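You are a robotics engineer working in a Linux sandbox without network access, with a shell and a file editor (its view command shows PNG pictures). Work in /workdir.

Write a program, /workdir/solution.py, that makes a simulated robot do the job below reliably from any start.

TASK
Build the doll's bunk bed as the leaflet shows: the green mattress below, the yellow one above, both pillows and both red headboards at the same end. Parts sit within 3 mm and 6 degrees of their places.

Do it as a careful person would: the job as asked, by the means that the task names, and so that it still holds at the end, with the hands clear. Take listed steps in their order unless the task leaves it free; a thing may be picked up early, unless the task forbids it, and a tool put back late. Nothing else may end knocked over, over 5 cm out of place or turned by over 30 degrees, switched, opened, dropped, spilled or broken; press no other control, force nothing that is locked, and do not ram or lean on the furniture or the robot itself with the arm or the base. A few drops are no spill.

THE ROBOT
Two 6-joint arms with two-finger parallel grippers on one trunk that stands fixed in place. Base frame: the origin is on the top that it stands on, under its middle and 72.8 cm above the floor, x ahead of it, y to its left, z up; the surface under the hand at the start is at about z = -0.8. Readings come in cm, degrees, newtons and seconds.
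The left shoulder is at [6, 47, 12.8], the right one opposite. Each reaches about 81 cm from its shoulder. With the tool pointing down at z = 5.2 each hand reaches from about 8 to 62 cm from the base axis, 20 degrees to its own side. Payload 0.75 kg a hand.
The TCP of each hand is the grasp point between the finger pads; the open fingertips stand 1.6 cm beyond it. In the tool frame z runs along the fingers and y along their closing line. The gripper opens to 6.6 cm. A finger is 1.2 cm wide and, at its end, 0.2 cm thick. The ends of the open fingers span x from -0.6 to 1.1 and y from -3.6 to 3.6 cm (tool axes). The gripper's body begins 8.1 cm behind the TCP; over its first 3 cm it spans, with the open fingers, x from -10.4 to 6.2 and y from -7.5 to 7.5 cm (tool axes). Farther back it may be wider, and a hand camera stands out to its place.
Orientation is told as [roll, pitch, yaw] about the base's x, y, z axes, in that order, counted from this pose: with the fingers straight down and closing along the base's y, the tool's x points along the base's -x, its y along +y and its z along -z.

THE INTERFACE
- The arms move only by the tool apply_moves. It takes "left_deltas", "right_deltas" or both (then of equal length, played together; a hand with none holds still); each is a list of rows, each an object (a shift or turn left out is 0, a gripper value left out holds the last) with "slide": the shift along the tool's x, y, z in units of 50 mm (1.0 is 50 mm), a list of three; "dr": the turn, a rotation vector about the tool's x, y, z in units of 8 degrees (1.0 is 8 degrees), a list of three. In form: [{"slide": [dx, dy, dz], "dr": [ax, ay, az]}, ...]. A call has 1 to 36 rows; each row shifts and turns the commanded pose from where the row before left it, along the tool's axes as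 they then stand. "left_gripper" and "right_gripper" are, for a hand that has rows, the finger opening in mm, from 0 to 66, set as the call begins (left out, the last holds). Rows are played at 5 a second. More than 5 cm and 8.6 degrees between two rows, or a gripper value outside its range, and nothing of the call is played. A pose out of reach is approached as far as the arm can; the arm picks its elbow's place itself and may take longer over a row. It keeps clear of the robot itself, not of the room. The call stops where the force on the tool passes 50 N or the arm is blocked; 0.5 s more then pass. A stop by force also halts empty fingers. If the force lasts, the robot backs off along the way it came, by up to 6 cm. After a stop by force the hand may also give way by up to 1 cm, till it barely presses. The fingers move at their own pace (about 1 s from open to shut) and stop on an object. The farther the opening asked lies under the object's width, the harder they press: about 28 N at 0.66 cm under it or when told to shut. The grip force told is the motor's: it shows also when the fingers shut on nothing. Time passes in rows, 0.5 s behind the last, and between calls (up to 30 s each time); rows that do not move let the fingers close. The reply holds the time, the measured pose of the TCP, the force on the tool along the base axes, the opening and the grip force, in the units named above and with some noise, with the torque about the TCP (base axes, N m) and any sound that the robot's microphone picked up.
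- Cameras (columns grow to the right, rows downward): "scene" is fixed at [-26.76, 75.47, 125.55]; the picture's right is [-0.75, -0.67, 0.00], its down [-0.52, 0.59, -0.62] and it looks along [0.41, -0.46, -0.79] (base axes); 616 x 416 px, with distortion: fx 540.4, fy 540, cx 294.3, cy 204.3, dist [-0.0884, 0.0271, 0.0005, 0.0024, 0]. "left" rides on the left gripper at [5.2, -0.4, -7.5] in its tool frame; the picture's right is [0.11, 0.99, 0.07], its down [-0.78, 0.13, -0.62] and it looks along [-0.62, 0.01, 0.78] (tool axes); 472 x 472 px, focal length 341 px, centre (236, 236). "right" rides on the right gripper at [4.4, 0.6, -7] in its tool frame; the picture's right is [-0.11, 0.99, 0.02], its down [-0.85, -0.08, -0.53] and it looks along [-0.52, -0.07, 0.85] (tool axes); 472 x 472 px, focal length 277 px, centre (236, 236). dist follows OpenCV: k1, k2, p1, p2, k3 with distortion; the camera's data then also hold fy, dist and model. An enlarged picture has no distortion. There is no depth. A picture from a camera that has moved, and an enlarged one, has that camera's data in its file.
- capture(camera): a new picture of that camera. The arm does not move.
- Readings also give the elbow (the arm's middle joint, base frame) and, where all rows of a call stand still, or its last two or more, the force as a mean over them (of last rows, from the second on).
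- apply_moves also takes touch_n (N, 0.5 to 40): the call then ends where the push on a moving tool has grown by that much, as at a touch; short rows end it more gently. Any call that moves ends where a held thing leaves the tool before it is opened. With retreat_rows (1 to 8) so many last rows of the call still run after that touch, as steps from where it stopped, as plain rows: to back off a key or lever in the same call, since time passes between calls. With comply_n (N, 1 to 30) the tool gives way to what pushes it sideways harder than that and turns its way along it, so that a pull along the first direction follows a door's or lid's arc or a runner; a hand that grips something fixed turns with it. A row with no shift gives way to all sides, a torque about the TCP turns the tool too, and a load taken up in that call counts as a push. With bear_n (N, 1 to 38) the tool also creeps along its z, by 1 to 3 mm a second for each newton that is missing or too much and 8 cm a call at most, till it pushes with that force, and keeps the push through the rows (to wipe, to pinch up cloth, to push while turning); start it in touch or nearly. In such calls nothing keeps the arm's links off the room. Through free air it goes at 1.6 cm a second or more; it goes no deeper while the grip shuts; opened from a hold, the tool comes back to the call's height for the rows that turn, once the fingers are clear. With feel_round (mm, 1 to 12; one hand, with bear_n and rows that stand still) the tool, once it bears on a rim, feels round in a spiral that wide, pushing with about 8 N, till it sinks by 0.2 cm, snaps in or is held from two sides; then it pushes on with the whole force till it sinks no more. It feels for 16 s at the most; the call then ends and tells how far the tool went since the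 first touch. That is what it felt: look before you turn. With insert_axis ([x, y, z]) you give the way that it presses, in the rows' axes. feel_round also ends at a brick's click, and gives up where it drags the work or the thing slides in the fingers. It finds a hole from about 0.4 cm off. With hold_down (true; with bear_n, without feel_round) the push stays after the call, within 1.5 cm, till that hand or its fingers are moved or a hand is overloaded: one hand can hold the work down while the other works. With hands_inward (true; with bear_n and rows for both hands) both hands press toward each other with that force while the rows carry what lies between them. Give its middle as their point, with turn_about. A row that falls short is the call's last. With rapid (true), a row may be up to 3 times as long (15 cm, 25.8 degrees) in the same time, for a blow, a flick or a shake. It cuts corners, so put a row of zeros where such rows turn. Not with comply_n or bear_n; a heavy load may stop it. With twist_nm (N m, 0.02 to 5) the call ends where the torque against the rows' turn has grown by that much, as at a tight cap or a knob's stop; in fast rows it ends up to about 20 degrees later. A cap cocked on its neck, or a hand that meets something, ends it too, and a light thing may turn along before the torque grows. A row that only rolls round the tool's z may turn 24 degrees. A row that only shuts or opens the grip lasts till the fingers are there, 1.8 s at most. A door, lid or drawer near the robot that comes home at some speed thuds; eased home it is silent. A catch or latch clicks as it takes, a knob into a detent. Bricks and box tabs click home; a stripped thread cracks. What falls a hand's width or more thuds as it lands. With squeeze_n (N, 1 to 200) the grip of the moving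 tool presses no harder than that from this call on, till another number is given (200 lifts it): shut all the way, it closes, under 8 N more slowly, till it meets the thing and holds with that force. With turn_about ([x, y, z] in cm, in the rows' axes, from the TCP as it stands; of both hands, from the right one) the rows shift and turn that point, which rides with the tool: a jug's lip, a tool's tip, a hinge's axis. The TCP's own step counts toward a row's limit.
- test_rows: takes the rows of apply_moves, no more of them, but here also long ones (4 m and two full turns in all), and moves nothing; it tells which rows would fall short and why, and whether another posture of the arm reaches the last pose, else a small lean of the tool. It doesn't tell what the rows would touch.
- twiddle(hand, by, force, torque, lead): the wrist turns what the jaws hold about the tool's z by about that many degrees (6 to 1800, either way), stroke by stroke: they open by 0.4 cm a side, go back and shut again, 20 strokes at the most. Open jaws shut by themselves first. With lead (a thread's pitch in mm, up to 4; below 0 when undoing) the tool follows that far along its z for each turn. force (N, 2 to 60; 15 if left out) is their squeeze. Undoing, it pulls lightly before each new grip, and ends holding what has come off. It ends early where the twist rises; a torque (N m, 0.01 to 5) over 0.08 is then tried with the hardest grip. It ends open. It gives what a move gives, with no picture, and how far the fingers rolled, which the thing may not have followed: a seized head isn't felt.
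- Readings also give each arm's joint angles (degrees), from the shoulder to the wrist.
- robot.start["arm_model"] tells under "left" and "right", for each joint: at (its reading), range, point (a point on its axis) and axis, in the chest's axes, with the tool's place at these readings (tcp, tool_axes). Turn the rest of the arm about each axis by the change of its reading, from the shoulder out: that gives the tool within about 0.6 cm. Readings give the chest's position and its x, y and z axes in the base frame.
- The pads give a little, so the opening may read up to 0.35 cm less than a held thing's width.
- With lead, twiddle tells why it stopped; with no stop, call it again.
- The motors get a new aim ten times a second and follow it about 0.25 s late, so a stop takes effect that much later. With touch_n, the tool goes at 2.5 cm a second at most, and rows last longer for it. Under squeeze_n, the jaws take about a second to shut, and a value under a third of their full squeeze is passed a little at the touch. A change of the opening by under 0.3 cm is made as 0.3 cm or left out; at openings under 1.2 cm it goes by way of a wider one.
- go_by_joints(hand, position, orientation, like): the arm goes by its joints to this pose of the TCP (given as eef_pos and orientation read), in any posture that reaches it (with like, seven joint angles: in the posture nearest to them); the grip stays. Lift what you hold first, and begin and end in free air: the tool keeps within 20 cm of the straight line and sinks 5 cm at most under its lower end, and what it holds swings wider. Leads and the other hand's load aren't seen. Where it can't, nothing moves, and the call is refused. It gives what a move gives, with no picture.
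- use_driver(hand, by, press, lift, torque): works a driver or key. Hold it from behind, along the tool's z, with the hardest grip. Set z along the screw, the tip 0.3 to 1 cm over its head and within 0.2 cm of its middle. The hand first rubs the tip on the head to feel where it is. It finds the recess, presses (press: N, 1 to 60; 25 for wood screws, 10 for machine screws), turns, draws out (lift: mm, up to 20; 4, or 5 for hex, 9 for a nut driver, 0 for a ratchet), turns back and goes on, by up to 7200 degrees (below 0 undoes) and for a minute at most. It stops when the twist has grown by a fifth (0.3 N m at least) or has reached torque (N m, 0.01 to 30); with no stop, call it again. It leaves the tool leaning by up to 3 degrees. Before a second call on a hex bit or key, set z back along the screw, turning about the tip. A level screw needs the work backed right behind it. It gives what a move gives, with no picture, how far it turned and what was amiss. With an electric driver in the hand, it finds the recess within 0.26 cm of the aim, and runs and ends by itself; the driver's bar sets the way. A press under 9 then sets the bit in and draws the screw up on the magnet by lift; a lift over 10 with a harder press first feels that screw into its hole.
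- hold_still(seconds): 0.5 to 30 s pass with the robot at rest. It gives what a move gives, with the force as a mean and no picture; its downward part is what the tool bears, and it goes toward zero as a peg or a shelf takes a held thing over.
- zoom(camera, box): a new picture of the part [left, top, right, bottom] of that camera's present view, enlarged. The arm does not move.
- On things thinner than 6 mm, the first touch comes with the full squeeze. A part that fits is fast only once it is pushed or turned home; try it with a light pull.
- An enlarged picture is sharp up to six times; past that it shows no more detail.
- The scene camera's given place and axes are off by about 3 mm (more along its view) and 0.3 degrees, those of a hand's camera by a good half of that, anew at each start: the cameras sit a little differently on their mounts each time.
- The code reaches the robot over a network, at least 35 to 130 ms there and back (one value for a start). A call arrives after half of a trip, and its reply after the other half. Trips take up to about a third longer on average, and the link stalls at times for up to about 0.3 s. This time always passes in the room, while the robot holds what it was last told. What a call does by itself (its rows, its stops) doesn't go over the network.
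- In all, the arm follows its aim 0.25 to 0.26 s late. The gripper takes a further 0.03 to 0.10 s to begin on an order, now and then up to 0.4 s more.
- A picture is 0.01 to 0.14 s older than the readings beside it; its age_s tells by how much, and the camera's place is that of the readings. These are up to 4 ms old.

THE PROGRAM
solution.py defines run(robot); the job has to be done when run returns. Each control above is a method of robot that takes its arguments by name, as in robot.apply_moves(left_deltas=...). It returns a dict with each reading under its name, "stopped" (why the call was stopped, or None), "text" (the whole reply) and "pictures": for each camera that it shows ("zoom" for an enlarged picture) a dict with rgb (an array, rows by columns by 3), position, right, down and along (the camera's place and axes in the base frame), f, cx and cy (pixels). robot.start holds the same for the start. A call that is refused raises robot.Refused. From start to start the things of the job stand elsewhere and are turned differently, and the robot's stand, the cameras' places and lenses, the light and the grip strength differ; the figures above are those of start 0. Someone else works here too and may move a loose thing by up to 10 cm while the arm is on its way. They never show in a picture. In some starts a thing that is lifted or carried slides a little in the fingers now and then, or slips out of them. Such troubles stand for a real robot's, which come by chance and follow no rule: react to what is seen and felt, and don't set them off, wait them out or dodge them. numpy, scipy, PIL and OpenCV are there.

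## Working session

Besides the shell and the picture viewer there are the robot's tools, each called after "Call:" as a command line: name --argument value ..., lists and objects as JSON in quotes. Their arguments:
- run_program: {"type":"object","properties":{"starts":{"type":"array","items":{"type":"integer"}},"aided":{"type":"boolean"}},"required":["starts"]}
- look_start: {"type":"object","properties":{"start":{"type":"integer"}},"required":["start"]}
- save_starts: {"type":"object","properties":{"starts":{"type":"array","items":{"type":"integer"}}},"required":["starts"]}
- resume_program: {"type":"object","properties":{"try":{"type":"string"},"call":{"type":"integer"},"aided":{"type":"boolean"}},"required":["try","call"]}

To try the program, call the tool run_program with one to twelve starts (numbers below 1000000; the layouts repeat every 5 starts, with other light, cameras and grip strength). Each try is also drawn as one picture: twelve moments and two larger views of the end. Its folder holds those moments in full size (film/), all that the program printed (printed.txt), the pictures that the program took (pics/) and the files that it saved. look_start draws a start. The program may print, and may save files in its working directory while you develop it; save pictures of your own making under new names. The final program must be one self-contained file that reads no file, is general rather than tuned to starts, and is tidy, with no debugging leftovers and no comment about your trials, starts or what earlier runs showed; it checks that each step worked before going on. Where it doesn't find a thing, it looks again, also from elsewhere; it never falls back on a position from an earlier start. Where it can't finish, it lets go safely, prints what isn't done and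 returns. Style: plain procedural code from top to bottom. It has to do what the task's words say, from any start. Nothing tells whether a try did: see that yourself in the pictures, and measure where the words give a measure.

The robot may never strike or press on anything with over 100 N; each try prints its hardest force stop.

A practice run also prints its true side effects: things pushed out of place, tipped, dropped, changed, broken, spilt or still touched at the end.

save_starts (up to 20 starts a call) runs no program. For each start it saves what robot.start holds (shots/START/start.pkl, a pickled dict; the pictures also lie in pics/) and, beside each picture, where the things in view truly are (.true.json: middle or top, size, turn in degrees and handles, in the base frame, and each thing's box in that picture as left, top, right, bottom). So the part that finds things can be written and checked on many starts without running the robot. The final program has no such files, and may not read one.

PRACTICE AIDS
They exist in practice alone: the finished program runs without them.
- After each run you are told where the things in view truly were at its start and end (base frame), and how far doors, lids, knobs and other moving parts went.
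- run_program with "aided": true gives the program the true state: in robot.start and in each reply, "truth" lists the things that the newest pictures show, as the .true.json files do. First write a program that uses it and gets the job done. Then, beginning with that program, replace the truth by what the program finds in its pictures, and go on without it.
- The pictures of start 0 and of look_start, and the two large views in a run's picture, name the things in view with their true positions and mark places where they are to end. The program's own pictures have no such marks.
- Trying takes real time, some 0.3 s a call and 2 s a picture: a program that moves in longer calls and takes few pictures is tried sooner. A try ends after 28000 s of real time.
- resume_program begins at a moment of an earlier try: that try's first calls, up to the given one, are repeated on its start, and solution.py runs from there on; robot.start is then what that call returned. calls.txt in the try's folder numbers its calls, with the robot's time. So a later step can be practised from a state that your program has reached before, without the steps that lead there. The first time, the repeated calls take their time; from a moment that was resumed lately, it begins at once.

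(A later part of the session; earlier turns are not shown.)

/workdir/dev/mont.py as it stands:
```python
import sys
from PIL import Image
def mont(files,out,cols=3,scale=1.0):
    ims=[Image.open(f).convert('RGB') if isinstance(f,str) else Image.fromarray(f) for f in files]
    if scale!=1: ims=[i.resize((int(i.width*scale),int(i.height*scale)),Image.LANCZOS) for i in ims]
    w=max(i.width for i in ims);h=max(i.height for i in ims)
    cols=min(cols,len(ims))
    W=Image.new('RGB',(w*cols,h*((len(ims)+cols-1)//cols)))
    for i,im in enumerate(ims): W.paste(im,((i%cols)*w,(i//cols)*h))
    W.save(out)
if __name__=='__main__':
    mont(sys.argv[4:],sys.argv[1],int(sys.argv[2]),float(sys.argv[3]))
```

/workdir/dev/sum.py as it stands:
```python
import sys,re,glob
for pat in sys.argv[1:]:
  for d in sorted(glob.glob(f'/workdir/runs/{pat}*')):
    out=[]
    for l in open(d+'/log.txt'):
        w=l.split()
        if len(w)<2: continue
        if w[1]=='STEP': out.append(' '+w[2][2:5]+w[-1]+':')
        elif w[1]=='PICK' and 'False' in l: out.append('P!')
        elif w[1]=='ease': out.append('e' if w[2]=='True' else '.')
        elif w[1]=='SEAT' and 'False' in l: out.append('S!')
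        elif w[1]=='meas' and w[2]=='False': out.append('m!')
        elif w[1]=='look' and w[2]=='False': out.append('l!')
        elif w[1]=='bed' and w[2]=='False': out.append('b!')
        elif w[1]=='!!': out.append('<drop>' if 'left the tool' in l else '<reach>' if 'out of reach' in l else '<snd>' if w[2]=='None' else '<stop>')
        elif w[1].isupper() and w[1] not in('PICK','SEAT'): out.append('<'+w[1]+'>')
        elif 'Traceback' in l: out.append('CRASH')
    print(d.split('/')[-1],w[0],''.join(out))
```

Call:
run_program --starts '[68,69,70,71,72,73,74,75,76,77]'

```text
start 68: the program ran to its end; ended at 837 s after 569 calls; force stops 0; side effects: none; picture: runs/040_start68/film.png
truly, at the start (base frame, cm): bed post middle [40.6, 27.5, 5.7], turned 180.0 degrees; bed post middle [40.3, 23.8, 5.7], turned 103.0 degrees; bed post middle [40.1, 20.0, 5.7], turned -134.0 degrees; bed post middle [39.9, 16.2, 5.7], turned -3.0 degrees; upper bunk frame middle [33.2, 21.2, 3.0], turned 93.0 degrees; bed slat middle [18.7, -14.7, 1.8], turned 87.0 degrees; bed slat middle [18.4, -19.4, 1.8], turned -93.0 degrees; bed slat middle [16.8, -24.5, 1.8], turned -82.0 degrees; green mattress middle [20.4, 23.0, 2.0], turned -93.0 degrees; yellow mattress middle [21.0, -32.3, 2.0], turned -3.0 degrees; guard rail middle [31.7, -18.8, 3.0], turned 87.0 degrees; bunk ladder middle [31.9, -30.6, 7.8], turned -93.0 degrees; lower bunk frame middle [22.9, 0.7, 3.6], turned -93.0 degrees; blue work board middle [30.0, 0.3, 1.4], turned -93.0 degrees; leaflet middle [58.9, 37.1, 13.2], turned -93.0 degrees; toy crane jib middle [72.2, -4.5, 14.4], turned to 0.0 degrees (shut 0.0, open 90.0)
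truly, at the end (base frame, cm): bed post middle [26.9, 8.4, 7.2], turned 158.0 degrees; bed post middle [19.9, 8.7, 7.2], turned 70.0 degrees; bed post middle [26.1, -7.1, 7.2], turned -169.0 degrees; bed post middle [19.2, -6.7, 7.2], turned -38.0 degrees; upper bunk frame middle [23.1, 0.9, 12.8], turned -93.0 degrees; green mattress middle [23.1, 0.8, 4.3], turned -93.0 degrees; yellow mattress middle [22.9, 0.7, 13.0], turned -93.0 degrees; guard rail middle [19.7, 3.5, 13.2], turned 87.0 degrees; bunk ladder middle [18.9, -3.2, 7.8], turned -93.0 degrees; lower bunk frame middle [23.0, 0.8, 3.6], turned -93.0 degrees; blue work board middle [30.0, 0.1, 1.4], turned -93.0 degrees
truly, parts that move: toy crane jib turns from 0 (shut) to 90 (open) degrees: 0 at the start, 0 to 0 on the way, 0 at the end; toy crane skip slides from 0 (shut) to 150 (open) mm: -0 at the start, -0 to -0 on the way, -0 at the end

start 69: the program ran to its end; ended at 802 s after 531 calls; force stops 0; side effects: none; picture: runs/040_start69/film.png
truly, at the start (base frame, cm): bed post middle [41.8, 31.2, 5.1], turned -72.0 degrees; bed post middle [41.8, 27.3, 5.1], turned 115.0 degrees; bed post middle [41.7, 23.5, 5.1], turned 89.0 degrees; bed post middle [41.7, 19.6, 5.1], turned 108.0 degrees; upper bunk frame middle [32.5, 27.3, 2.4], turned 86.0 degrees; bed slat middle [21.6, -12.8, 1.2], turned 89.0 degrees; bed slat middle [21.1, -16.9, 1.2], turned -87.0 degrees; bed slat middle [21.4, -22.4, 1.2], turned -91.0 degrees; green mattress middle [21.6, 25.7, 1.4], turned -91.0 degrees; yellow mattress middle [24.7, -30.6, 1.4], turned -1.0 degrees; guard rail middle [35.0, -16.4, 2.4], turned 89.0 degrees; bunk ladder middle [35.7, -28.4, 7.3], turned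 -91.0 degrees; lower bunk frame middle [25.1, 3.0, 3.0], turned -91.0 degrees; blue work board middle [32.3, 2.9, 0.7], turned -91.0 degrees; leaflet middle [59.5, 41.1, 12.5], turned -91.0 degrees
truly, at the end (base frame, cm): bed post middle [21.4, -4.9, 6.6], turned -122.0 degrees; bed post middle [28.8, 10.7, 6.6], turned 87.0 degrees; bed post middle [21.7, 10.8, 6.6], turned 61.0 degrees; bed post middle [28.5, -5.0, 6.6], turned 77.0 degrees; upper bunk frame middle [25.1, 2.9, 12.4], turned -91.0 degrees; green mattress middle [25.0, 2.8, 3.7], turned -91.0 degrees; yellow mattress middle [25.1, 2.7, 12.6], turned -91.0 degrees; guard rail middle [21.6, 5.5, 12.8], turned 89.0 degrees; bunk ladder middle [21.1, -1.4, 7.3], turned -91.0 degrees; lower bunk frame middle [25.1, 2.9, 3.0], turned -91.0 degrees; blue work board middle [32.3, 2.9, 0.7], turned -91.0 degrees
truly, parts that move: toy crane jib turns from 0 (shut) to 90 (open) degrees: 0 at the start, 0 to 0 on the way, 0 at the end; toy crane crank turns from 0 (shut) to 720 (open) degrees: -0 at the start, -0 to -0 on the way, -0 at the end

start 70: the program ran to its end; ended at 586 s after 339 calls; force stops 0; side effects: none; picture: runs/040_start70/film.png
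truly, at the start (base frame, cm): bed post middle [39.1, 31.5, 4.9], turned 72.0 degrees; bed post middle [39.4, 27.8, 4.9], turned 76.0 degrees; bed post middle [39.8, 24.1, 4.9], turned 6.0 degrees; bed post middle [40.1, 20.3, 4.9], turned -174.0 degrees; upper bunk frame middle [30.9, 23.9, 2.3], turned -95.0 degrees; bed slat middle [23.9, -13.3, 1.1], turned 90.0 degrees; bed slat middle [24.4, -17.9, 1.1], turned -55.0 degrees; bed slat middle [24.8, -22.6, 1.1], turned -85.0 degrees; green mattress middle [20.0, 24.1, 1.3], turned -85.0 degrees; yellow mattress middle [28.8, -30.2, 1.3], turned 5.0 degrees; guard rail middle [37.3, -15.3, 2.3], turned 95.0 degrees; bunk ladder middle [39.3, -26.9, 7.0], turned -85.0 degrees; lower bunk frame middle [25.8, 2.5, 2.9], turned -85.0 degrees; blue work board middle [32.8, 3.1, 0.6], turned -85.0 degrees; leaflet middle [55.8, 43.9, 12.5], turned -85.0 degrees
truly, at the end (base frame, cm): bed post middle [15.3, 40.4, 0.4], turned 121.0 degrees; bed post middle [22.9, -5.5, 6.4], turned 37.0 degrees; bed post middle [28.6, 10.5, 6.4], turned 31.0 degrees; bed post middle [29.9, -4.9, 6.4], turned 159.0 degrees; upper bunk frame middle [30.9, 23.9, 2.3], turned -95.0 degrees; bed slat middle [23.9, -13.3, 1.1], turned 90.0 degrees; green mattress middle [25.8, 2.6, 3.6], turned -85.0 degrees; yellow mattress middle [28.8, -30.2, 1.3], turned 5.0 degrees; guard rail middle [37.3, -15.3, 2.3], turned 95.0 degrees; lower bunk frame middle [25.8, 2.5, 2.9], turned -85.0 degrees; blue work board middle [32.8, 3.1, 0.6], turned -85.0 degrees
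Not done: post, upper frame, slat, slat, slat, yellow mattress, guard rail, ladder

start 71: the program ran to its end; ended at 1063 s after 736 calls; force stops 0; side effects: none; picture: runs/040_start71/film.png
truly, at the start (base frame, cm): bed post middle [42.7, 25.9, 5.2], turned -1.0 degrees; bed post middle [42.4, 22.1, 5.2], turned 104.0 degrees; bed post middle [42.1, 18.2, 5.2], turned -67.0 degrees; bed post middle [41.8, 14.4, 5.2], turned -43.0 degrees; upper bunk frame middle [33.8, 21.0, 2.5], turned 84.0 degrees; bed slat middle [19.5, -16.7, 1.3], turned -95.0 degrees; bed slat middle [19.1, -21.5, 1.3], turned 85.0 degrees; bed slat middle [18.7, -26.3, 1.3], turned 85.0 degrees; green mattress middle [22.1, 21.8, 1.5], turned -95.0 degrees; yellow mattress middle [21.5, -34.8, 1.5], turned -5.0 degrees; guard rail middle [32.7, -21.2, 2.5], turned 85.0 degrees; bunk ladder middle [32.7, -33.3, 7.4], turned -95.0 degrees; lower bunk frame middle [24.1, -1.1, 3.1], turned -95.0 degrees; blue work board middle [31.4, -1.7, 0.8], turned -95.0 degrees; leaflet middle [61.0, 34.6, 12.6], turned -95.0 degrees
truly, at the end (base frame, cm): bed post middle [26.4, -9.0, 6.8], turned -48.0 degrees; bed post middle [28.4, 6.6, 6.8], turned 69.0 degrees; bed post middle [21.3, 7.5, 6.8], turned 126.0 degrees; bed post middle [19.3, -8.1, 6.8], turned -77.0 degrees; upper bunk frame middle [23.9, -0.8, 12.6], turned -97.0 degrees; green mattress middle [23.8, -0.9, 3.8], turned -96.0 degrees; yellow mattress middle [23.8, -0.9, 12.7], turned -97.0 degrees; guard rail middle [20.7, 2.2, 12.9], turned 83.0 degrees; bunk ladder middle [19.3, -4.6, 7.4], turned -97.0 degrees; lower bunk frame middle [23.8, -0.7, 3.1], turned -97.0 degrees; blue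 work board middle [31.4, -1.7, 0.8], turned -95.0 degrees
truly, parts that move: toy crane skip slides from 0 (shut) to 150 (open) mm: -0 at the start, -0 to -0 on the way, -0 at the end

start 72: the program ran to its end; ended at 905 s after 596 calls; force stops 0; side effects: none; picture: runs/040_start72/film.png
truly, at the start (base frame, cm): bed post middle [41.7, 30.2, 5.5], turned -162.0 degrees; bed post middle [41.7, 26.3, 5.5], turned 8.0 degrees; bed post middle [41.7, 22.4, 5.5], turned 38.0 degrees; bed post middle [41.7, 18.5, 5.5], turned -100.0 degrees; upper bunk frame middle [33.2, 25.0, 2.8], turned 82.0 degrees; bed slat middle [21.5, -14.9, 1.5], turned 90.0 degrees; bed slat middle [21.5, -19.8, 1.5], turned 139.0 degrees; bed slat middle [21.5, -24.7, 1.5], turned -90.0 degrees; green mattress middle [21.1, 24.4, 1.7], turned -90.0 degrees; yellow mattress middle [24.9, -33.0, 1.7], turned 0.0 degrees; guard rail middle [35.3, -18.3, 2.8], turned 91.0 degrees; bunk ladder middle [36.1, -30.6, 7.7], turned -90.0 degrees; lower bunk frame middle [25.0, 1.3, 3.4], turned -90.0 degrees; blue work board middle [32.3, 1.3, 1.0], turned -90.0 degrees; leaflet middle [59.1, 39.8, 12.8], turned -90.0 degrees
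truly, at the end (base frame, cm): bed post middle [21.4, 9.2, 7.1], turned 167.0 degrees; bed post middle [28.7, 9.2, 7.1], turned -22.0 degrees; bed post middle [21.5, -6.9, 7.1], turned 10.0 degrees; bed post middle [28.7, -6.9, 7.1], turned -131.0 degrees; upper bunk frame middle [25.1, 1.1, 13.0], turned -90.0 degrees; green mattress middle [25.0, 1.0, 4.1], turned -90.0 degrees; yellow mattress middle [25.1, 0.9, 13.1], turned -90.0 degrees; guard rail middle [21.5, 3.7, 13.4], turned 90.0 degrees; bunk ladder middle [21.0, -3.3, 7.7], turned -90.0 degrees; lower bunk frame middle [25.0, 1.1, 3.4], turned -90.0 degrees; blue work board middle [32.3, 1.3, 1.0], turned -90.0 degrees

start 73: the program ran to its end; ended at 769 s after 533 calls; force stops 0; side effects: none; picture: runs/040_start73/film.png
truly, at the start (base frame, cm): bed post middle [40.6, 27.5, 5.7], turned 180.0 degrees; bed post middle [40.3, 23.8, 5.7], turned 103.0 degrees; bed post middle [40.1, 20.0, 5.7], turned -134.0 degrees; bed post middle [39.9, 16.2, 5.7], turned -3.0 degrees; upper bunk frame middle [33.2, 21.2, 3.0], turned 93.0 degrees; bed slat middle [18.7, -14.7, 1.8], turned 87.0 degrees; bed slat middle [18.4, -19.4, 1.8], turned -93.0 degrees; bed slat middle [16.8, -24.5, 1.8], turned -82.0 degrees; green mattress middle [20.4, 23.0, 2.0], turned -93.0 degrees; yellow mattress middle [21.0, -32.3, 2.0], turned -3.0 degrees; guard rail middle [31.7, -18.8, 3.0], turned 87.0 degrees; bunk ladder middle [31.9, -30.6, 7.8], turned -93.0 degrees; lower bunk frame middle [22.9, 0.7, 3.6], turned -93.0 degrees; blue work board middle [30.0, 0.3, 1.4], turned -93.0 degrees; leaflet middle [58.9, 37.1, 13.2], turned -93.0 degrees; toy crane jib middle [72.2, -4.5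, 14.4], turned to 0.0 degrees (shut 0.0, open 90.0)
truly, at the end (base frame, cm): bed post middle [27.0, 8.2, 7.2], turned 141.0 degrees; bed post middle [20.1, 8.6, 7.2], turned 71.0 degrees; bed post middle [26.0, -7.3, 7.2], turned -169.0 degrees; bed post middle [19.0, -6.8, 7.2], turned -38.0 degrees; upper bunk frame middle [23.1, 0.7, 12.8], turned -94.0 degrees; green mattress middle [23.0, 0.6, 4.3], turned -94.0 degrees; yellow mattress middle [23.1, 0.7, 13.0], turned -94.0 degrees; guard rail middle [19.8, 3.4, 13.2], turned 87.0 degrees; bunk ladder middle [18.9, -3.3, 7.8], turned -94.0 degrees; lower bunk frame middle [23.0, 0.7, 3.6], turned -94.0 degrees; blue work board middle [30.0, 0.3, 1.4], turned -93.0 degrees
truly, parts that move: toy crane jib turns from 0 (shut) to 90 (open) degrees: 0 at the start, 0 to 0 on the way, 0 at the end; toy crane crank turns from 0 (shut) to 720 (open) degrees: -0 at the start, -0 to -0 on the way, -0 at the end; toy crane skip slides from 0 (shut) to 150 (open) mm: -0 at the start, -0 to -0 on the way, -0 at the end

start 74: the program ran to its end; ended at 858 s after 570 calls; force stops 0; side effects: none; picture: runs/040_start74/film.png
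truly, at the start (base frame, cm): bed post middle [41.8, 31.2, 5.1], turned -72.0 degrees; bed post middle [41.8, 27.3, 5.1], turned 115.0 degrees; bed post middle [41.7, 23.5, 5.1], turned 89.0 degrees; bed post middle [41.7, 19.6, 5.1], turned 108.0 degrees; upper bunk frame middle [32.5, 27.3, 2.4], turned 86.0 degrees; bed slat middle [21.6, -12.8, 1.2], turned 89.0 degrees; bed slat middle [21.1, -16.9, 1.2], turned -86.0 degrees; bed slat middle [21.4, -22.4, 1.2], turned -91.0 degrees; green mattress middle [21.6, 25.7, 1.4], turned -91.0 degrees; yellow mattress middle [24.7, -30.6, 1.4], turned -1.0 degrees; guard rail middle [35.0, -16.3, 2.4], turned 89.0 degrees; bunk ladder middle [35.8, -28.4, 7.3], turned -91.0 degrees; lower bunk frame middle [25.1, 3.0, 3.0], turned -91.0 degrees; blue work board middle [32.3, 2.9, 0.7], turned -91.0 degrees; leaflet middle [59.5, 41.1, 12.5], turned -91.0 degrees
truly, at the end (base frame, cm): bed post middle [21.7, 11.1, 6.6], turned -109.0 degrees; bed post middle [28.8, 10.9, 6.6], turned 86.0 degrees; bed post middle [21.4, -4.7, 6.6], turned 62.0 degrees; bed post middle [28.5, -4.8, 6.6], turned 78.0 degrees; upper bunk frame middle [25.1, 3.1, 12.4], turned -91.0 degrees; bed slat middle [25.0, -1.7, 10.9], turned 89.0 degrees; bed slat middle [25.2, 7.9, 10.9], turned -91.0 degrees; green mattress middle [25.2, 3.1, 3.7], turned -91.0 degrees; yellow mattress middle [25.0, 3.1, 12.6], turned -91.0 degrees; guard rail middle [21.7, 5.7, 12.8], turned 89.0 degrees; bunk ladder middle [21.1, -1.2, 7.3], turned -90.0 degrees; lower bunk frame middle [25.1, 3.1, 3.0], turned -91.0 degrees; blue work board middle [32.3, 2.9, 0.7], turned -91.0 degrees
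truly, parts that move: toy crane jib turns from 0 (shut) to 90 (open) degrees: 0 at the start, 0 to 0 on the way, 0 at the end; toy crane crank turns from 0 (shut) to 720 (open) degrees: -0 at the start, -0 to -0 on the way, -0 at the end

start 75: the program ran to its end; ended at 951 s after 613 calls; force stops 0; side effects: none; picture: runs/040_start75/film.png
truly, at the start (base frame, cm): bed post middle [39.1, 31.5, 4.9], turned 72.0 degrees; bed post middle [39.4, 27.8, 4.9], turned 76.0 degrees; bed post middle [39.8, 24.1, 4.9], turned 6.0 degrees; bed post middle [40.1, 20.3, 4.9], turned -174.0 degrees; upper bunk frame middle [30.9, 23.9, 2.3], turned -95.0 degrees; bed slat middle [23.9, -13.3, 1.1], turned 90.0 degrees; bed slat middle [24.4, -17.9, 1.1], turned -55.0 degrees; bed slat middle [24.8, -22.6, 1.1], turned -85.0 degrees; green mattress middle [20.0, 24.1, 1.3], turned -85.0 degrees; yellow mattress middle [28.8, -30.2, 1.3], turned 5.0 degrees; guard rail middle [37.3, -15.3, 2.3], turned 95.0 degrees; bunk ladder middle [39.3, -26.9, 7.0], turned -85.0 degrees; lower bunk frame middle [25.8, 2.5, 2.9], turned -85.0 degrees; blue work board middle [32.8, 3.1, 0.6], turned -85.0 degrees; leaflet middle [55.8, 43.9, 12.5], turned -85.0 degrees
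truly, at the end (base frame, cm): bed post middle [21.7, 9.7, 6.4], turned 20.0 degrees; bed post middle [23.1, -5.7, 6.4], turned 27.0 degrees; bed post middle [28.7, 10.3, 6.4], turned -3.0 degrees; bed post middle [30.0, -5.1, 6.4], turned 162.0 degrees; upper bunk frame middle [25.9, 2.3, 12.1], turned -85.0 degrees; green mattress middle [25.9, 2.5, 3.6], turned -85.0 degrees; yellow mattress middle [25.8, 2.4, 12.2], turned -84.0 degrees; guard rail middle [22.2, 4.4, 12.4], turned 95.0 degrees; bunk ladder middle [22.4, -2.3, 7.0], turned -85.0 degrees; lower bunk frame middle [25.8, 2.3, 2.9], turned -85.0 degrees; blue work board middle [32.8, 3.1, 0.6], turned -85.0 degrees
truly, parts that move: toy crane skip slides from 0 (shut) to 150 (open) mm: -0 at the start, -0 to -0 on the way, -0 at the end

start 76: the program ran to its end; ended at 818 s after 532 calls; force stops 0; side effects: none; picture: runs/040_start76/film.png
truly, at the start (base frame, cm): bed post middle [42.7, 25.9, 5.2], turned -1.0 degrees; bed post middle [42.4, 22.1, 5.2], turned 104.0 degrees; bed post middle [42.1, 18.2, 5.2], turned -67.0 degrees; bed post middle [41.8, 14.4, 5.2], turned -43.0 degrees; upper bunk frame middle [33.8, 21.0, 2.5], turned 84.0 degrees; bed slat middle [19.5, -16.7, 1.3], turned -95.0 degrees; bed slat middle [19.1, -21.5, 1.3], turned 85.0 degrees; bed slat middle [18.7, -26.3, 1.3], turned 85.0 degrees; green mattress middle [22.1, 21.8, 1.5], turned -95.0 degrees; yellow mattress middle [21.5, -34.8, 1.5], turned -5.0 degrees; guard rail middle [32.7, -21.2, 2.5], turned 85.0 degrees; bunk ladder middle [32.7, -33.3, 7.4], turned -95.0 degrees; lower bunk frame middle [24.1, -1.1, 3.1], turned -95.0 degrees; blue work board middle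 [31.4, -1.7, 0.8], turned -95.0 degrees; leaflet middle [61.0, 34.6, 12.6], turned -95.0 degrees
truly, at the end (base frame, cm): bed post middle [27.1, -9.4, 6.8], turned -24.0 degrees; bed post middle [21.2, 6.9, 6.8], turned 76.0 degrees; bed post middle [28.3, 6.4, 6.8], turned -76.0 degrees; bed post middle [20.0, -8.8, 6.8], turned -76.0 degrees; upper bunk frame middle [24.2, -1.2, 12.6], turned -94.0 degrees; green mattress middle [24.2, -1.2, 3.8], turned -95.0 degrees; yellow mattress middle [24.2, -1.4, 12.7], turned -95.0 degrees; guard rail middle [20.8, 1.6, 12.9], turned 86.0 degrees; bunk ladder middle [19.9, -5.3, 7.4], turned -94.0 degrees; lower bunk frame middle [24.1, -1.2, 3.1], turned -94.0 degrees; blue work board middle [31.4, -1.7, 0.8], turned -95.0 degrees
truly, parts that move: toy crane skip slides from 0 (shut) to 150 (open) mm: -0 at the start, -0 to -0 on the way, -0 at the end

start 77: the program ran to its end; ended at 797 s after 541 calls; force stops 0; side effects: none; picture: runs/040_start77/film.png
truly, at the start (base frame, cm): bed post middle [41.7, 30.2, 5.5], turned -162.0 degrees; bed post middle [41.7, 26.3, 5.5], turned 8.0 degrees; bed post middle [41.7, 22.4, 5.5], turned 38.0 degrees; bed post middle [41.7, 18.5, 5.5], turned -100.0 degrees; upper bunk frame middle [33.2, 25.0, 2.8], turned 82.0 degrees; bed slat middle [21.5, -14.9, 1.5], turned 90.0 degrees; bed slat middle [21.5, -19.8, 1.5], turned 139.0 degrees; bed slat middle [21.5, -24.7, 1.5], turned -90.0 degrees; green mattress middle [21.1, 24.4, 1.7], turned -90.0 degrees; yellow mattress middle [24.9, -33.0, 1.7], turned 0.0 degrees; guard rail middle [35.3, -18.3, 2.8], turned 91.0 degrees; bunk ladder middle [36.1, -30.6, 7.7], turned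 -90.0 degrees; lower bunk frame middle [25.0, 1.3, 3.4], turned -90.0 degrees; blue work board middle [32.3, 1.3, 1.0], turned -90.0 degrees; leaflet middle [59.1, 39.8, 12.8], turned -90.0 degrees
truly, at the end (base frame, cm): bed post middle [21.4, -6.7, 7.1], turned 146.0 degrees; bed post middle [28.7, 9.4, 7.1], turned -22.0 degrees; bed post middle [21.4, 9.4, 7.1], turned 7.0 degrees; bed post middle [28.7, -6.7, 7.1], turned -133.0 degrees; upper bunk frame middle [25.1, 1.3, 13.0], turned -90.0 degrees; green mattress middle [24.9, 1.5, 4.1], turned -90.0 degrees; yellow mattress middle [25.0, 1.3, 13.1], turned -90.0 degrees; guard rail middle [21.4, 3.9, 13.4], turned 90.0 degrees; bunk ladder middle [21.0, -3.1, 7.7], turned -90.0 degrees; lower bunk frame middle [25.0, 1.4, 3.4], turned -90.0 degrees; blue work board middle [32.3, 1.3, 1.0], turned -90.0 degrees
truly, parts that move: toy till eight key slides from 0 (shut) to 3 (open) mm: -0 at the start, -0 to -0 on the way, -0 at the end
```

```bash
cd /workdir; python3 dev/sum.py 040; awk '/STEP \(.post.*\(8.2, 3.7/{f=1} f' runs/040_start70/log.txt | cut -c1-200 | head -60
```

```text
040_start68 [1185/94]  gre69:e pos101:ee pos151:e pos187:e pos223:e upp262:e sla305:e.e sla370:e sla410:e yel449:<drop>e gua484:.e lad532:e
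040_start69 [1130/90]  gre69:<drop>e pos104:e pos141:e pos178:e pos216:e upp252:e sla298:e sla336:e sla377:e yel415:e gua449:e lad490:e
040_start70 [825/156]  gre73:e pos107:e pos147:e pos184:e pos221:e<FORGET>S! pos264:<reach>P! pos332:<reach>P! pos333:<reach>P! pos334:<reach>P! pos335:<reach>P! pos336:<reach>P! pos337:<reach>P!
040_start71 [1429/103]  gre68:e pos100:e pos138:ee<FORGET>S! pos198:e pos240:e pos277:eeeeeS! pos378:e upp422:e sla464:...e sla538:e sla580:e yel619:e<drop> gua656:e lad695:e
040_start72 [1295/107]  gre71:<drop>m!<PUTBACK> gre98:<drop><drop>e pos130:e pos167:e pos203:e pos239:e upp275:e sla319:..e..e sla409:e sla448:e yel489:<drop>e gua522:e lad559:e
040_start73 [1108/78]  gre68:<drop>e pos103:e pos140:e pos178:e pos216:e upp252:e sla295:e sla334:.e sla383:e yel422:<drop>e gua456:e lad494:e
040_start74 [1226/101]  gre85:e pos118:e pos156:e pos195:e pos234:e upp274:e sla317:e sla357:.e sla409:.e yel458:e gua491:e lad532:e
040_start75 [1339/112]  gre73:<drop>e pos106:e pos143:e pos183:e pos221:e upp260:e sla302:..<PUTBACK> sla354:ee sla413:e sla454:e yel494:<drop>e gua529:e lad570:e
040_start76 [1137/102]  gre67:<drop>e pos100:e pos139:e pos175:e pos216:e upp255:e sla299:e sla341:e sla384:e yel424:<drop>e gua458:e lad494:e
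040_start77 [1096/98]  gre75:<drop>e pos107:e pos143:e pos181:e pos219:e upp256:e sla299:e sla341:.e sla392:e yel432:<drop>e gua465:e lad503:e
[550/89] STEP ('post', 'lower frame', (8.2, 3.7, 3.6)) call 221
[551/90] plan post (0.08, 'left', 'lean', -5) [-27 -74 104 3 53 12]
[554/90]     move l [38.3 31.6 12.5] [38.3 31.6 10.9] miss [-0.12 0.03 0.11] [0.1 0 -0.2] F [0.1, -0.4, 3.0] t 390.1
[555/90]   look True #111:0.90,0.90,0.90,0.90,0.90 [-0.01 -0.02 0.22 0.04 -0.17 -0.08]
[556/90]     move l [38.3 31.6 10.1] miss [0.04 0.01 0.05] [0.1 0 0] F [0.1, -0.3, 2.8] t 391.7
[557/90]     move l [38.5 31.5 7.7] miss [0.09 -0.04 -0.02] [0.1 -0.2 0] F [1.6, -0.2, 2.7] t 393.8
[560/90]     grip 0 1.16 32.8
[562/90]     move l [38.6 31.4 11.1] miss [0.07 0.15 -0.1] [-0.1 0 0.2] F [0.5, -0.1, -3.8] t 398.4
[562/90] PICK post True 1.16
[569/90]     move l [38.6 31.6 14] [21.2 9.3 14] [21.2 9.3 12.5] miss [0.07 0.03 0.07] [-0.2 -0.1 -0.2] F [0.3, 0.1, 2.4] t 404.4
[572/90]   meas True 1.16 #113:88,0.91 n1:0.85 d [0.1 0.1 0 -0.2 0.2 0.1] off [0.09 -0.12 3.72 -0.18 0.07 -0.19] reg [-0.05 0.08 0.03]
[574/90]     move l [21.2 9.2 12.5] [21.2 9.2 10.7] miss [0.16 -0.09 -0.06] [-0.1 -0.3 0.2] F [0.4, -1.1, 3.6] t 407.0
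[577/91]   meas True 1.16 #117:89,0.88 n1:0.85 d [0 0 0 0.1 -0.2 0] off [-0.14 -0.16 1.84 -0.12 0.5 0.19] reg [-0.05 0.06 0.02]
[580/91]     move l [21.2 9.2 12.2] [21.2 9.2 10.3] miss [-0.1 0.06 0.03] [0.3 0.1 -0.1] F [0.3, -0.8, 3.4] t 410.1
[582/91]     move l [21.2 9.2 12.2] [21.2 9.2 10.3] miss [0.03 -0.01 -0.07] [-0.1 0 0] F [-0.3, -0.9, 3.0] t 412.7
[587/91]     move l [21.2 9.2 8.6] miss [0.06 -0.19 0.28] [-0.5 -0.1 0.2] F [1.5, -2.5, 12.9] t 416.2
[587/91]   ease True draws 3 [-0.02 -0.03 1.41] [0.12 0.03 0.73] end [-0.26 -0.05 0.03]
[590/91]   meas True 1.18 #121:77,0.89 n1:0.89 d [-0.1 0 -0.1 0.2 3.4 0] off [-0.21 0.01 0.08 0.2 -2.8 0.37] reg [-0.06 0.06 -0.02]
[602/91]     grip 3.72 3.75 0.0
[604/91]     move l [21.3 9.3 12.3] miss [-0.01 0.13 -0.2] [0 -0.1 0.1] F [-0.6, 0.2, -4.3] t 426.0
[605/91]     grip 6.6 6.55 0.1
[607/91]   bed True #127:0.91 [0.03 0.1 0 0 0 -0.49]
[609/92]     move l [21.4 9.4 16.2] miss [0.13 0.04 -0.09] [0.1 -0.1 0.4] F [0.0, -0.3, -4.0] t 430.2
[612/92]     move l [21.5 9.5 20.1] miss [0.13 0 -0.06] [0 -0.2 -0.1] F [0.5, -0.9, -4.2] t 432.6
[612/92] FORGET post [21.27 9.45 6.39]
[612/92] SEAT post False #125:0.85,0.24,0.25 [-0.26 -0.04 0.08 0.21 -2.8 0.9]
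[612/92] STEP ('post', 'lower frame', (8.2, 3.7, 3.6)) call 264
[617/92]     move l [21.7 9.5 30] [18.9 9.3 30] miss [0.03 -0.03 0.02] [-0.1 -0.1 -0.2] F [-2.0, 7.2, -6.1] t 438.6
[627/97] spot post #134:0.35,0.34,0.35,0.36,0.35 ->
[630/97]     move l [20.4 17.4 30] [20.4 17.4 28.9] miss [-0.13 0.03 -0.13] [0 0.2 0.3] F [4.7, -5.1, 4.2] t 447.6
[645/105] spot post #136:0.03,0.36,0.36,0.02,0.06 #137:0.35,0.33,0.34,0.33,0.35 #138:0.33,0.32,0.35,0.33,0.36 #139:0.34,0.33,0.35,0.33,0.35 ->
[648/105]     move l [7.5 16.1 28.8] [7.5 16.1 28] miss [0.12 -0.01 -0.03] [0 0.1 0.1] F [-0.9, -0.3, 3.0] t 459.1
[651/105]     move r [10.6 -13.9 29.7] [19.4 -20.1 29.7] miss [-0.14 0.07 -0.07] [-0.1 -0.1 0.3] F [-2.4, -4.1, -4.3] t 463.1
[659/109] spot post #141:0.33,0.35,0.31,0.36,0.21 #142:0.35,0.39,0.37,0.37,0.37 #143:0.43,0.16,0.17,0.33,0.31 ->
[662/109]     move r [33.4 -20.1 29.7] miss [-0.08 0.12 -0.15] [-0.2 0.1 0.2] F [-6.6, -5.0, -5.9] t 470.0
[667/112] spot post #145:0.33,0.32,0.35,0.38,0.43 ->
[670/112]     move r [10.4 -13.8 29.6] [10.4 -13.8 28.1] miss [0.1 -0.07 0.03] [0.2 0 -0.3] F [-0.8, 6.2, 3.6] t 476.7
[673/112]     move l [7.6 16.1 30] [18.9 24.2 30] miss [0 0.05 -0.02] [-0.1 0.1 -0.2] F [-2.9, 4.1, -4.8] t 480.5
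[681/116] spot post #147:0.51,0.52,0.59,0.55,0.47 #148:0.03,0.03,0.03,0.03,0.14 ->
[683/116]     move l [32.9 24.2 30] miss [0.17 -0.05 0.05] [0 -0.1 -0.1] F [-5.5, 5.0, -6.3] t 487.1
[695/122] spot post #150:0.04,0.10,0.13,0.31,0.29 #151:0.41,0.39,0.42,0.41,0.41 #152:0.04,0.19,0.24,0.36,0.05 #153:0.42,0.43,0.43,0.42,0.41 ->
[698/122]     move l [7.5 16.1 30] [7.5 16.1 28] miss [-0.11 0.05 -0.09] [0.3 -0.1 0.1] F [-1.1, -1.0, 3.7] t 497.8
[701/122]     move r [10.5 -13.9 29.7] [33.4 -31.1 29.7] miss [-0.06 0.18 -0.12] [-0.2 0.1 0.2] F [-5.7, -3.5, -6.0] t 502.4
[714/128] spot post #155:0.16,0.31,0.11,0.39,0.30 #156:0.35,0.37,0.37,0.36,0.37 #157:0.38,0.37,0.37,0.37,0.40 #158:0.34,0.35,0.35,0.35,0.35 ->
[718/128]     move r [33.7 -8.9 29.6] [34.2 -8.1 25.8] miss [0.05 -0.05 0.22] [0.1 0 -0.1] F [9.6, 12.4, 7.8] t 512.8
[722/130] spot post #160:0.38,0.36,0.38,0.36,0.36 ->
[725/130]     move r [33.4 -9.4 29.7] [18.4 -31.1 29.7] miss [0.05 0.03 0.07] [0.4 -0.2 0.3] F [2.8, 4.5, 2.8] t 519.3
[739/136] spot post #162:0.35,0.36,0.34,0.33,0.15 #163:0.40,0.37,0.37,0.38,0.36 #164:0.36,0.36,0.35,0.36,0.35 #165:0.35,0.05,0.07,0.38,0.37 ->
[741/137]     move r [18.4 -8.1 29.7] miss [-0.06 -0.04 -0.15] [-0.3 0 0] F [-2.4, -9.5, -7.4] t 529.1
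[760/144] spot post #167:0.68,0.19,0.68,0.67,0.71 #168:0.67,0.15,0.68,0.65,0.73 #169:0.35,0.35,0.34,0.36,0.34 #170:0.35,0.35,0.34,0.36,0.36 ->
[763/144]     move r [10.4 -13.8 29.6] [10.4 -13.8 28.1] miss [0.2 0.01 0.06] [0.1 0.2 -0.5] F [-0.4, 5.2, 2.9] t 541.1
[767/144]     move l [7.4 16.2 30] [32.9 35.2 30] miss [-0.05 -0.04 0.04] [-0.2 0 -0.1] F [-4.2, 1.7, -3.2] t 546.3
[783/149] spot post #172:0.19,0.38,0.19,0.36,0.23 #173:0.19,0.16,0.22,0.15,0.19 #174:0.34,0.35,0.36,0.36,0.35 #175:0.36,0.37,0.39,0.39,0.41 ->
[786/149]     move l [32.9 12.2 30] miss [0.02 0.02 0.04] [0.1 0.1 -0.1] F [-6.1, 9.4, -7.7] t 553.6
[799/152] spot post #177:0.42,0.37,0.40,0.40,0.39 #178:0.42,0.38,0.43,0.40,0.39 #179:0.28,0.37,0.26,0.25,0.26 #180:0.39,0.40,0.38,0.40,0.40 ->
[802/152]     move l [17.9 35.2 30] miss [0.19 0.11 0.06] [-0.1 0 -0.2] F [2.4, -4.0, 3.1] t 561.4
[806/154] spot post #182:0.08,0.19,0.20,0.11,0.85 -> [14.3 40.3 0.5 -43.7 83.7 42.6]
[806/154] plan post (7.31, 'left', 'lean', -50) [-93 -80 142 27 60 17]
[812/155] !! None ['t: 571.5', "left hand out of reach, approached as far as the arm can: row 36 (row 36: the arm would meet the robot's body; short by 2.8 cm and 1.0 degrees)", "left joints allow a t
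[812/155]     move l [11.6 36.4 30] [11.6 36.4 3.4] miss [-0.23 -0.23 6.75] [-0.8 -1.1 -1.9] F [-0.3, 0.5, 3.1] t 571.5
```

```bash
cd /workdir && awk '/STEP \(.post.*\(-8.2, 3.7/{f=1} /STEP \(.upper/{f=0} f' runs/040_start71/log.txt | grep -E "STEP|ease|meas|SEAT|FORGET|grip|spot|look|plan|bed|!!" | cut -c1-190 | head -90; python3 dev/dv.py 040_start70 3 -0.9 121 122 124 125 126 127; sed -n 244,262p runs/040_start70/calls.txt | cut -c1-200
```

```text
[373/53] STEP ('post', 'lower frame', (-8.2, 3.7, 3.6)) call 138
[373/54] plan post (0.31, 'left', 'lean', -10) [-33 -62 87 -3 58 36]
[374/55] plan post (0.27, 'left', 'lean', -10) [-38 -59 82 -2 59 29]
[375/55] plan post (0.3, 'left', 'lean', -10) [-41 -55 75 -2 62 34]
[380/56]   look True #69:0.87,0.87,0.87,0.87,0.87 [0.05 0 0 0.01 -0.21 -0.01]
[384/56]     grip 0 1.2 32.8
[389/56]   bed True #70:0.86 [-0.04 0.03 0 0 0 0.01]
[400/56]   meas True 1.2 #71:86,0.80 n1:0.90 d [0.1 0 0 0.3 -0.3 0] off [0 -0.13 3.78 0.24 0.51 0.46] reg [-0.06 -0.02 -0.06]
[404/56]   meas True 1.2 #75:91,0.78 n1:0.88 d [0 0 -0.1 0 0 0.1] off [0.08 0.02 1.44 0.22 -0.26 -0.06] reg [-0.02 -0.02 -0.11]
[416/56]   ease True draws 4 [-0.18 -0.02 1.84] [-0.09 0.02 1.18] end [-0.04 -0.03 1.08]
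[419/57]   meas True 1.2 #79:86,0.77 n1:0.88 d [0 0 0 0 0.2 0] off [0.05 -0.03 1.02 -0.1 0.86 -0.11] reg [-0.02 0 -0.08]
[425/57]   meas True 1.2 #83:88,0.79 n1:0.91 d [0 0 0 0 -0.1 0] off [-0.01 0.06 2.59 -0.25 0.62 -0.19] reg [-0.05 -0.01 -0.06]
[439/57]   ease True draws 4 [-0.1 0.02 1.23] [-0.07 0.04 1.22] end [0.02 0.03 0.04]
[441/57]   bed True #89:0.78 [0.07 -0.04 0 0 0 0.13]
[442/57]   meas True 1.2 #87:84,0.78 n1:0.88 d [0 0 0 -0.3 0.9 0.1] off [-0.07 -0.01 0.07 -0.33 -0.88 0.07] reg [-0.1 0.01 -0.07]
[451/57]     grip 3.74 3.76 0.0
[455/57]     grip 6.6 6.56 0.0
[457/57]   bed True #93:0.85 [0.12 0.1 0 0 0 -0.7]
[462/58] FORGET post [20.38 -8.76 6.71]
[462/58] SEAT post False #91:0.85,0.16,0.16 [-0.22 -0.21 0.07 -0.33 -0.88 0.74]
[462/58] STEP ('post', 'lower frame', (-8.2, 3.7, 3.6)) call 198
[477/62] spot post #100:0.38,0.47,0.49,0.39,0.90 -> [23.1 -12.9 0.8 -107.1 35.6 105.4]
[478/63] plan post (0.27, 'left', 'lean', -10) [-35 -63 88 1 56 12]
[478/64] plan post (0.27, 'left', 'lean', -10) [-43 -55 76 2 60 11]
[479/64] plan post (8.88, 'right', 'lean', -60) [46 -58 101 31 58 67]
[488/64]   look True #101:0.80,0.80,0.80,0.80,0.80 [0.07 -0.02 -0.01 -0.01 -0.17 -0.01]
[492/64]     grip 0 1.2 32.9
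[504/64]   meas True 1.2 #103:85,0.86 n1:0.89 d [0.1 0 -0.1 0.6 0 -0.1] off [0.25 0.08 3.92 0.64 0.43 0.01] reg [-0.09 0.01 -0.06]
[510/65]   meas True 1.2 #107:85,0.86 n1:0.86 d [0 0 0 0 0 0] off [-0.11 -0.09 1.9 0.08 -0.12 -0.05] reg [-0.08 0.04 -0.06]
[520/65]   ease True draws 3 [-0.04 0.06 1.57] [0.07 0.08 0.63] end [0.05 -0.01 0.02]
[523/65]   meas True 1.2 #111:79,0.88 n1:0.82 d [0 0 0 -0.1 0 0] off [-0.01 -0.03 0.07 -0.02 -0.02 0.14] reg [-0.1 0.03 -0.09]
[532/65]     grip 3.74 3.8 0.0
[535/65]     grip 6.6 6.6 0.1
[538/65] SEAT post True #115:0.86,0.85,0.85 [-0.01 -0.03 0.08 0 0.19 0.14]
[538/65] STEP ('post', 'lower frame', (8.2, -3.7, 3.6)) call 240
[538/66] plan post (0.08, 'left', 'lean', -5) [-35 -60 83 2 63 11]
[539/66] plan post (8.84, 'right', 'lean', -60) [46 -58 101 31 58 67]
[544/67]   look True #119:0.87,0.87,0.87,0.87,0.87 [0.02 -0.01 0.01 0.01 -0.11 0]
[548/67]     grip 0 1.2 32.7
[561/67]   meas True 1.2 #121:75,0.84 n1:0.87 d [0 0 -0.1 0.6 -0.3 0] off [-0.08 -0.04 3.76 0.43 0.35 0.22] reg [0.04 -0.02 -0.11]
[566/67]   meas True 1.2 #125:73,0.84 n1:0.88 d [0 0 0 -0.1 0 0.1] off [-0.06 0.01 1.9 -0.08 0.09 0.01] reg [0.04 -0.03 -0.11]
[577/67]   ease True draws 3 [-0.05 0.03 1.52] [0.11 0.11 0.53] end [0.05 0.04 0.01]
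[580/68]   meas True 1.2 #129:77,0.81 n1:0.86 d [0 0 0 -0.1 0.1 0.1] off [-0.06 -0.06 0.03 0.12 -0.18 -0.19] reg [0.05 -0.04 -0.16]
[591/68]     grip 3.74 3.68 0.1
[595/68]     grip 6.6 6.6 0.1
[597/68] SEAT post True #133:0.87,0.88,0.88 [-0.04 -0.03 0.06 -0.08 -0.18 0]
[597/68] STEP ('post', 'lower frame', (8.2, 3.7, 3.6)) call 277
[597/68] plan post (9.24, 'right', 'lean', -60) [46 -58 101 31 58 67]
[608/68]   look True #137:0.84,0.84,0.84,0.84,0.84 [0.01 0.02 -0.04 -0.1 0.64 0]
[614/68]     grip 0 1.2 33.1
[631/69]   meas True 1.2 #139:0,0.91 n1:0.73 d [0.3 0 -0.3 -0.3 -0.5 0.4] off [-0.26 -0.31 3.72 0.51 -0.16 0.24] reg [0 0 0]
[636/69]   meas True 1.2 #143:0,0.90 n1:0.73 d [0.1 0 0 0 -0.6 0] off [-0.03 -0.15 1.94 0.34 -0.56 -0.28] reg [0 0 0]
[644/69]   ease True draws 2 [0.05 -0.05 1.61] [-0.02 -0.04 0.94] end [0.25 0.07 0.9]
[646/70]   bed True #149:0.84 [0.11 0.09 0 0 0 -0.17]
[647/70]   meas True 1.2 #147:0,0.84 n1:0.74 d [0 0 0 -0.1 1.2 0.2] off [0.02 -0.02 0.85 -0.12 0.21 -0.14] reg [0 0 0]
[655/70]   meas True 1.2 #151:0,0.87 n1:0.73 d [0 0 0 0 0.4 0] off [-0.08 0.11 1.95 -0.27 0.52 0.06] reg [0 0 0]
[668/70]   ease True draws 4 [0.09 -0.01 1.7] [-0.01 0.03 0.9] end [0.19 0.03 0.84]
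[670/70]   bed True #157:0.71 [0.08 0.03 0 0 0 -0.42]
[671/70]   meas True 1.2 #155:0,0.71 n1:0.75 d [-0.6 0 -0.3 0 -0.5 0] off [-0.06 -0.09 0.76 0.62 -0.54 0.22] reg [0 0 0]
[679/70]   bed True #161:0.84 [-0.1 0.05 0 0 0 0]
[681/72]   meas True 1.2 #159:0,0.84 n29:0.75 d [0.7 0 0.3 0.1 1 0] off [0.05 -0.11 1.16 -0.7 0.81 0.05] reg [0 0 0]
[695/72]   ease True draws 4 [0.05 0 1.44] [0.01 0.07 0.95] end [0.38 0.09 0.95]
[701/72]   meas True 1.2 #163:0,0.88 n1:0.70 d [0 0 0 0 0 -0.1] off [0.31 0.09 0.94 0.56 -1 -0.13] reg [0 0 0]
[710/72]   meas True 1.2 #167:0,0.88 n1:0.73 d [-0.1 0 0 0.1 0.1 -0.1] off [0.09 0.14 1.84 -0.07 0.04 -0.01] reg [0 0 0]
[718/72]   ease True draws 2 [0.05 0.03 1.51] [-0.02 0.09 0.98] end [0.33 0.13 0.96]
[729/73]   meas True 1.2 #171:0,0.88 n1:0.74 d [-0.1 0 0 -0.2 0.9 0.3] off [0.13 0.08 1.01 0.71 0.34 -0.21] reg [0 0 0]
[740/73]   meas True 1.2 #175:0,0.87 n1:0.72 d [0 0 0 0 0.3 -0.1] off [0.02 -0.02 1.78 -0.35 0.33 0.12] reg [0 0 0]
[751/73]   ease True draws 2 [0.07 0.04 1.48] [-0.01 0.11 0.99] end [0.13 -0.03 -0.09]
[753/73]   bed True #181:0.88 [0.04 0.09 0 0 0 -1.03]
[754/73]   meas True 1.2 #179:0,0.88 n1:0.73 d [0.1 0 0 -0.1 1.9 0.3] off [-0.04 -0.16 -0.22 -0.88 1.54 0.87] reg [0 0 0]
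[765/73]     grip 2.04 2.0 0.1
[768/73]     grip 4.5 4.48 0.0
[774/73]     grip 6.6 6.6 0.0
[780/74] SEAT post False #183:0.79,0.71,0.70 [-0.14 -0.21 -0.23 1.28 -0.95 0.85]
[780/74] STEP ('post', 'lower frame', (8.2, 3.7, 3.6)) call 378
[781/75] plan post (0.03, 'left', 'lean', -5) [-69 -63 84 1 66 13]
[794/75]   look True #191:0.89,0.89,0.89,0.89,0.90 [-0.27 -0.16 0.16 1 -0.87 -0.1]
[799/75]     grip 0 1.2 33.1
[804/75]   bed True #192:0.83 [0.08 -0.03 0 0 0 -0.36]
[809/76]   meas True 1.2 #193:85,0.80 n1:0.90 d [0 0 -0.1 -0.9 -0.3 0.1] off [-0.05 0.01 3.7 -1.07 -0.16 0.12] reg [0 0.06 -0.12]
[814/76]   meas True 1.2 #197:89,0.78 n1:0.93 d [0 0 0 0.1 0 0] off [0.03 -0.04 1.82 -0.16 0.26 -0.05] reg [-0.01 0.05 -0.13]
[839/76]   ease True draws 8 [-0.02 0.04 1.56] [0.12 0.07 0.82] end [-0.02 0.02 0.05]
[842/77]   meas True 1.2 #201:90,0.75 n1:0.89 d [0 0 0 0.3 0 0.1] off [-0.03 -0.05 0.08 0.44 -0.18 -0.25] reg [0 0.05 -0.14]
[850/77]     grip 3.74 3.68 0.1
[854/77]     grip 6.6 6.6 0.2
[856/77] SEAT post True #205:0.88,0.93,0.93 [0.02 0.01 0.06 -0.24 -0.12 -0.26]
244 416.3 s zoom
245 416.4 s zoom
246 416.6 s zoom
247 417.6 s apply_moves
248 418.8 s apply_moves
249 419.9 s apply_moves
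250 421.1 s apply_moves
251 423.1 s apply_moves
252 423.8 s apply_moves
253 426.0 s apply_moves
254 427.9 s apply_moves
255 428.0 s zoom
256 428.1 s zoom
257 428.1 s zoom
258 428.3 s zoom
259 430.2 s apply_moves
260 430.3 s zoom
261 430.3 s zoom
262 430.4 s zoom
```

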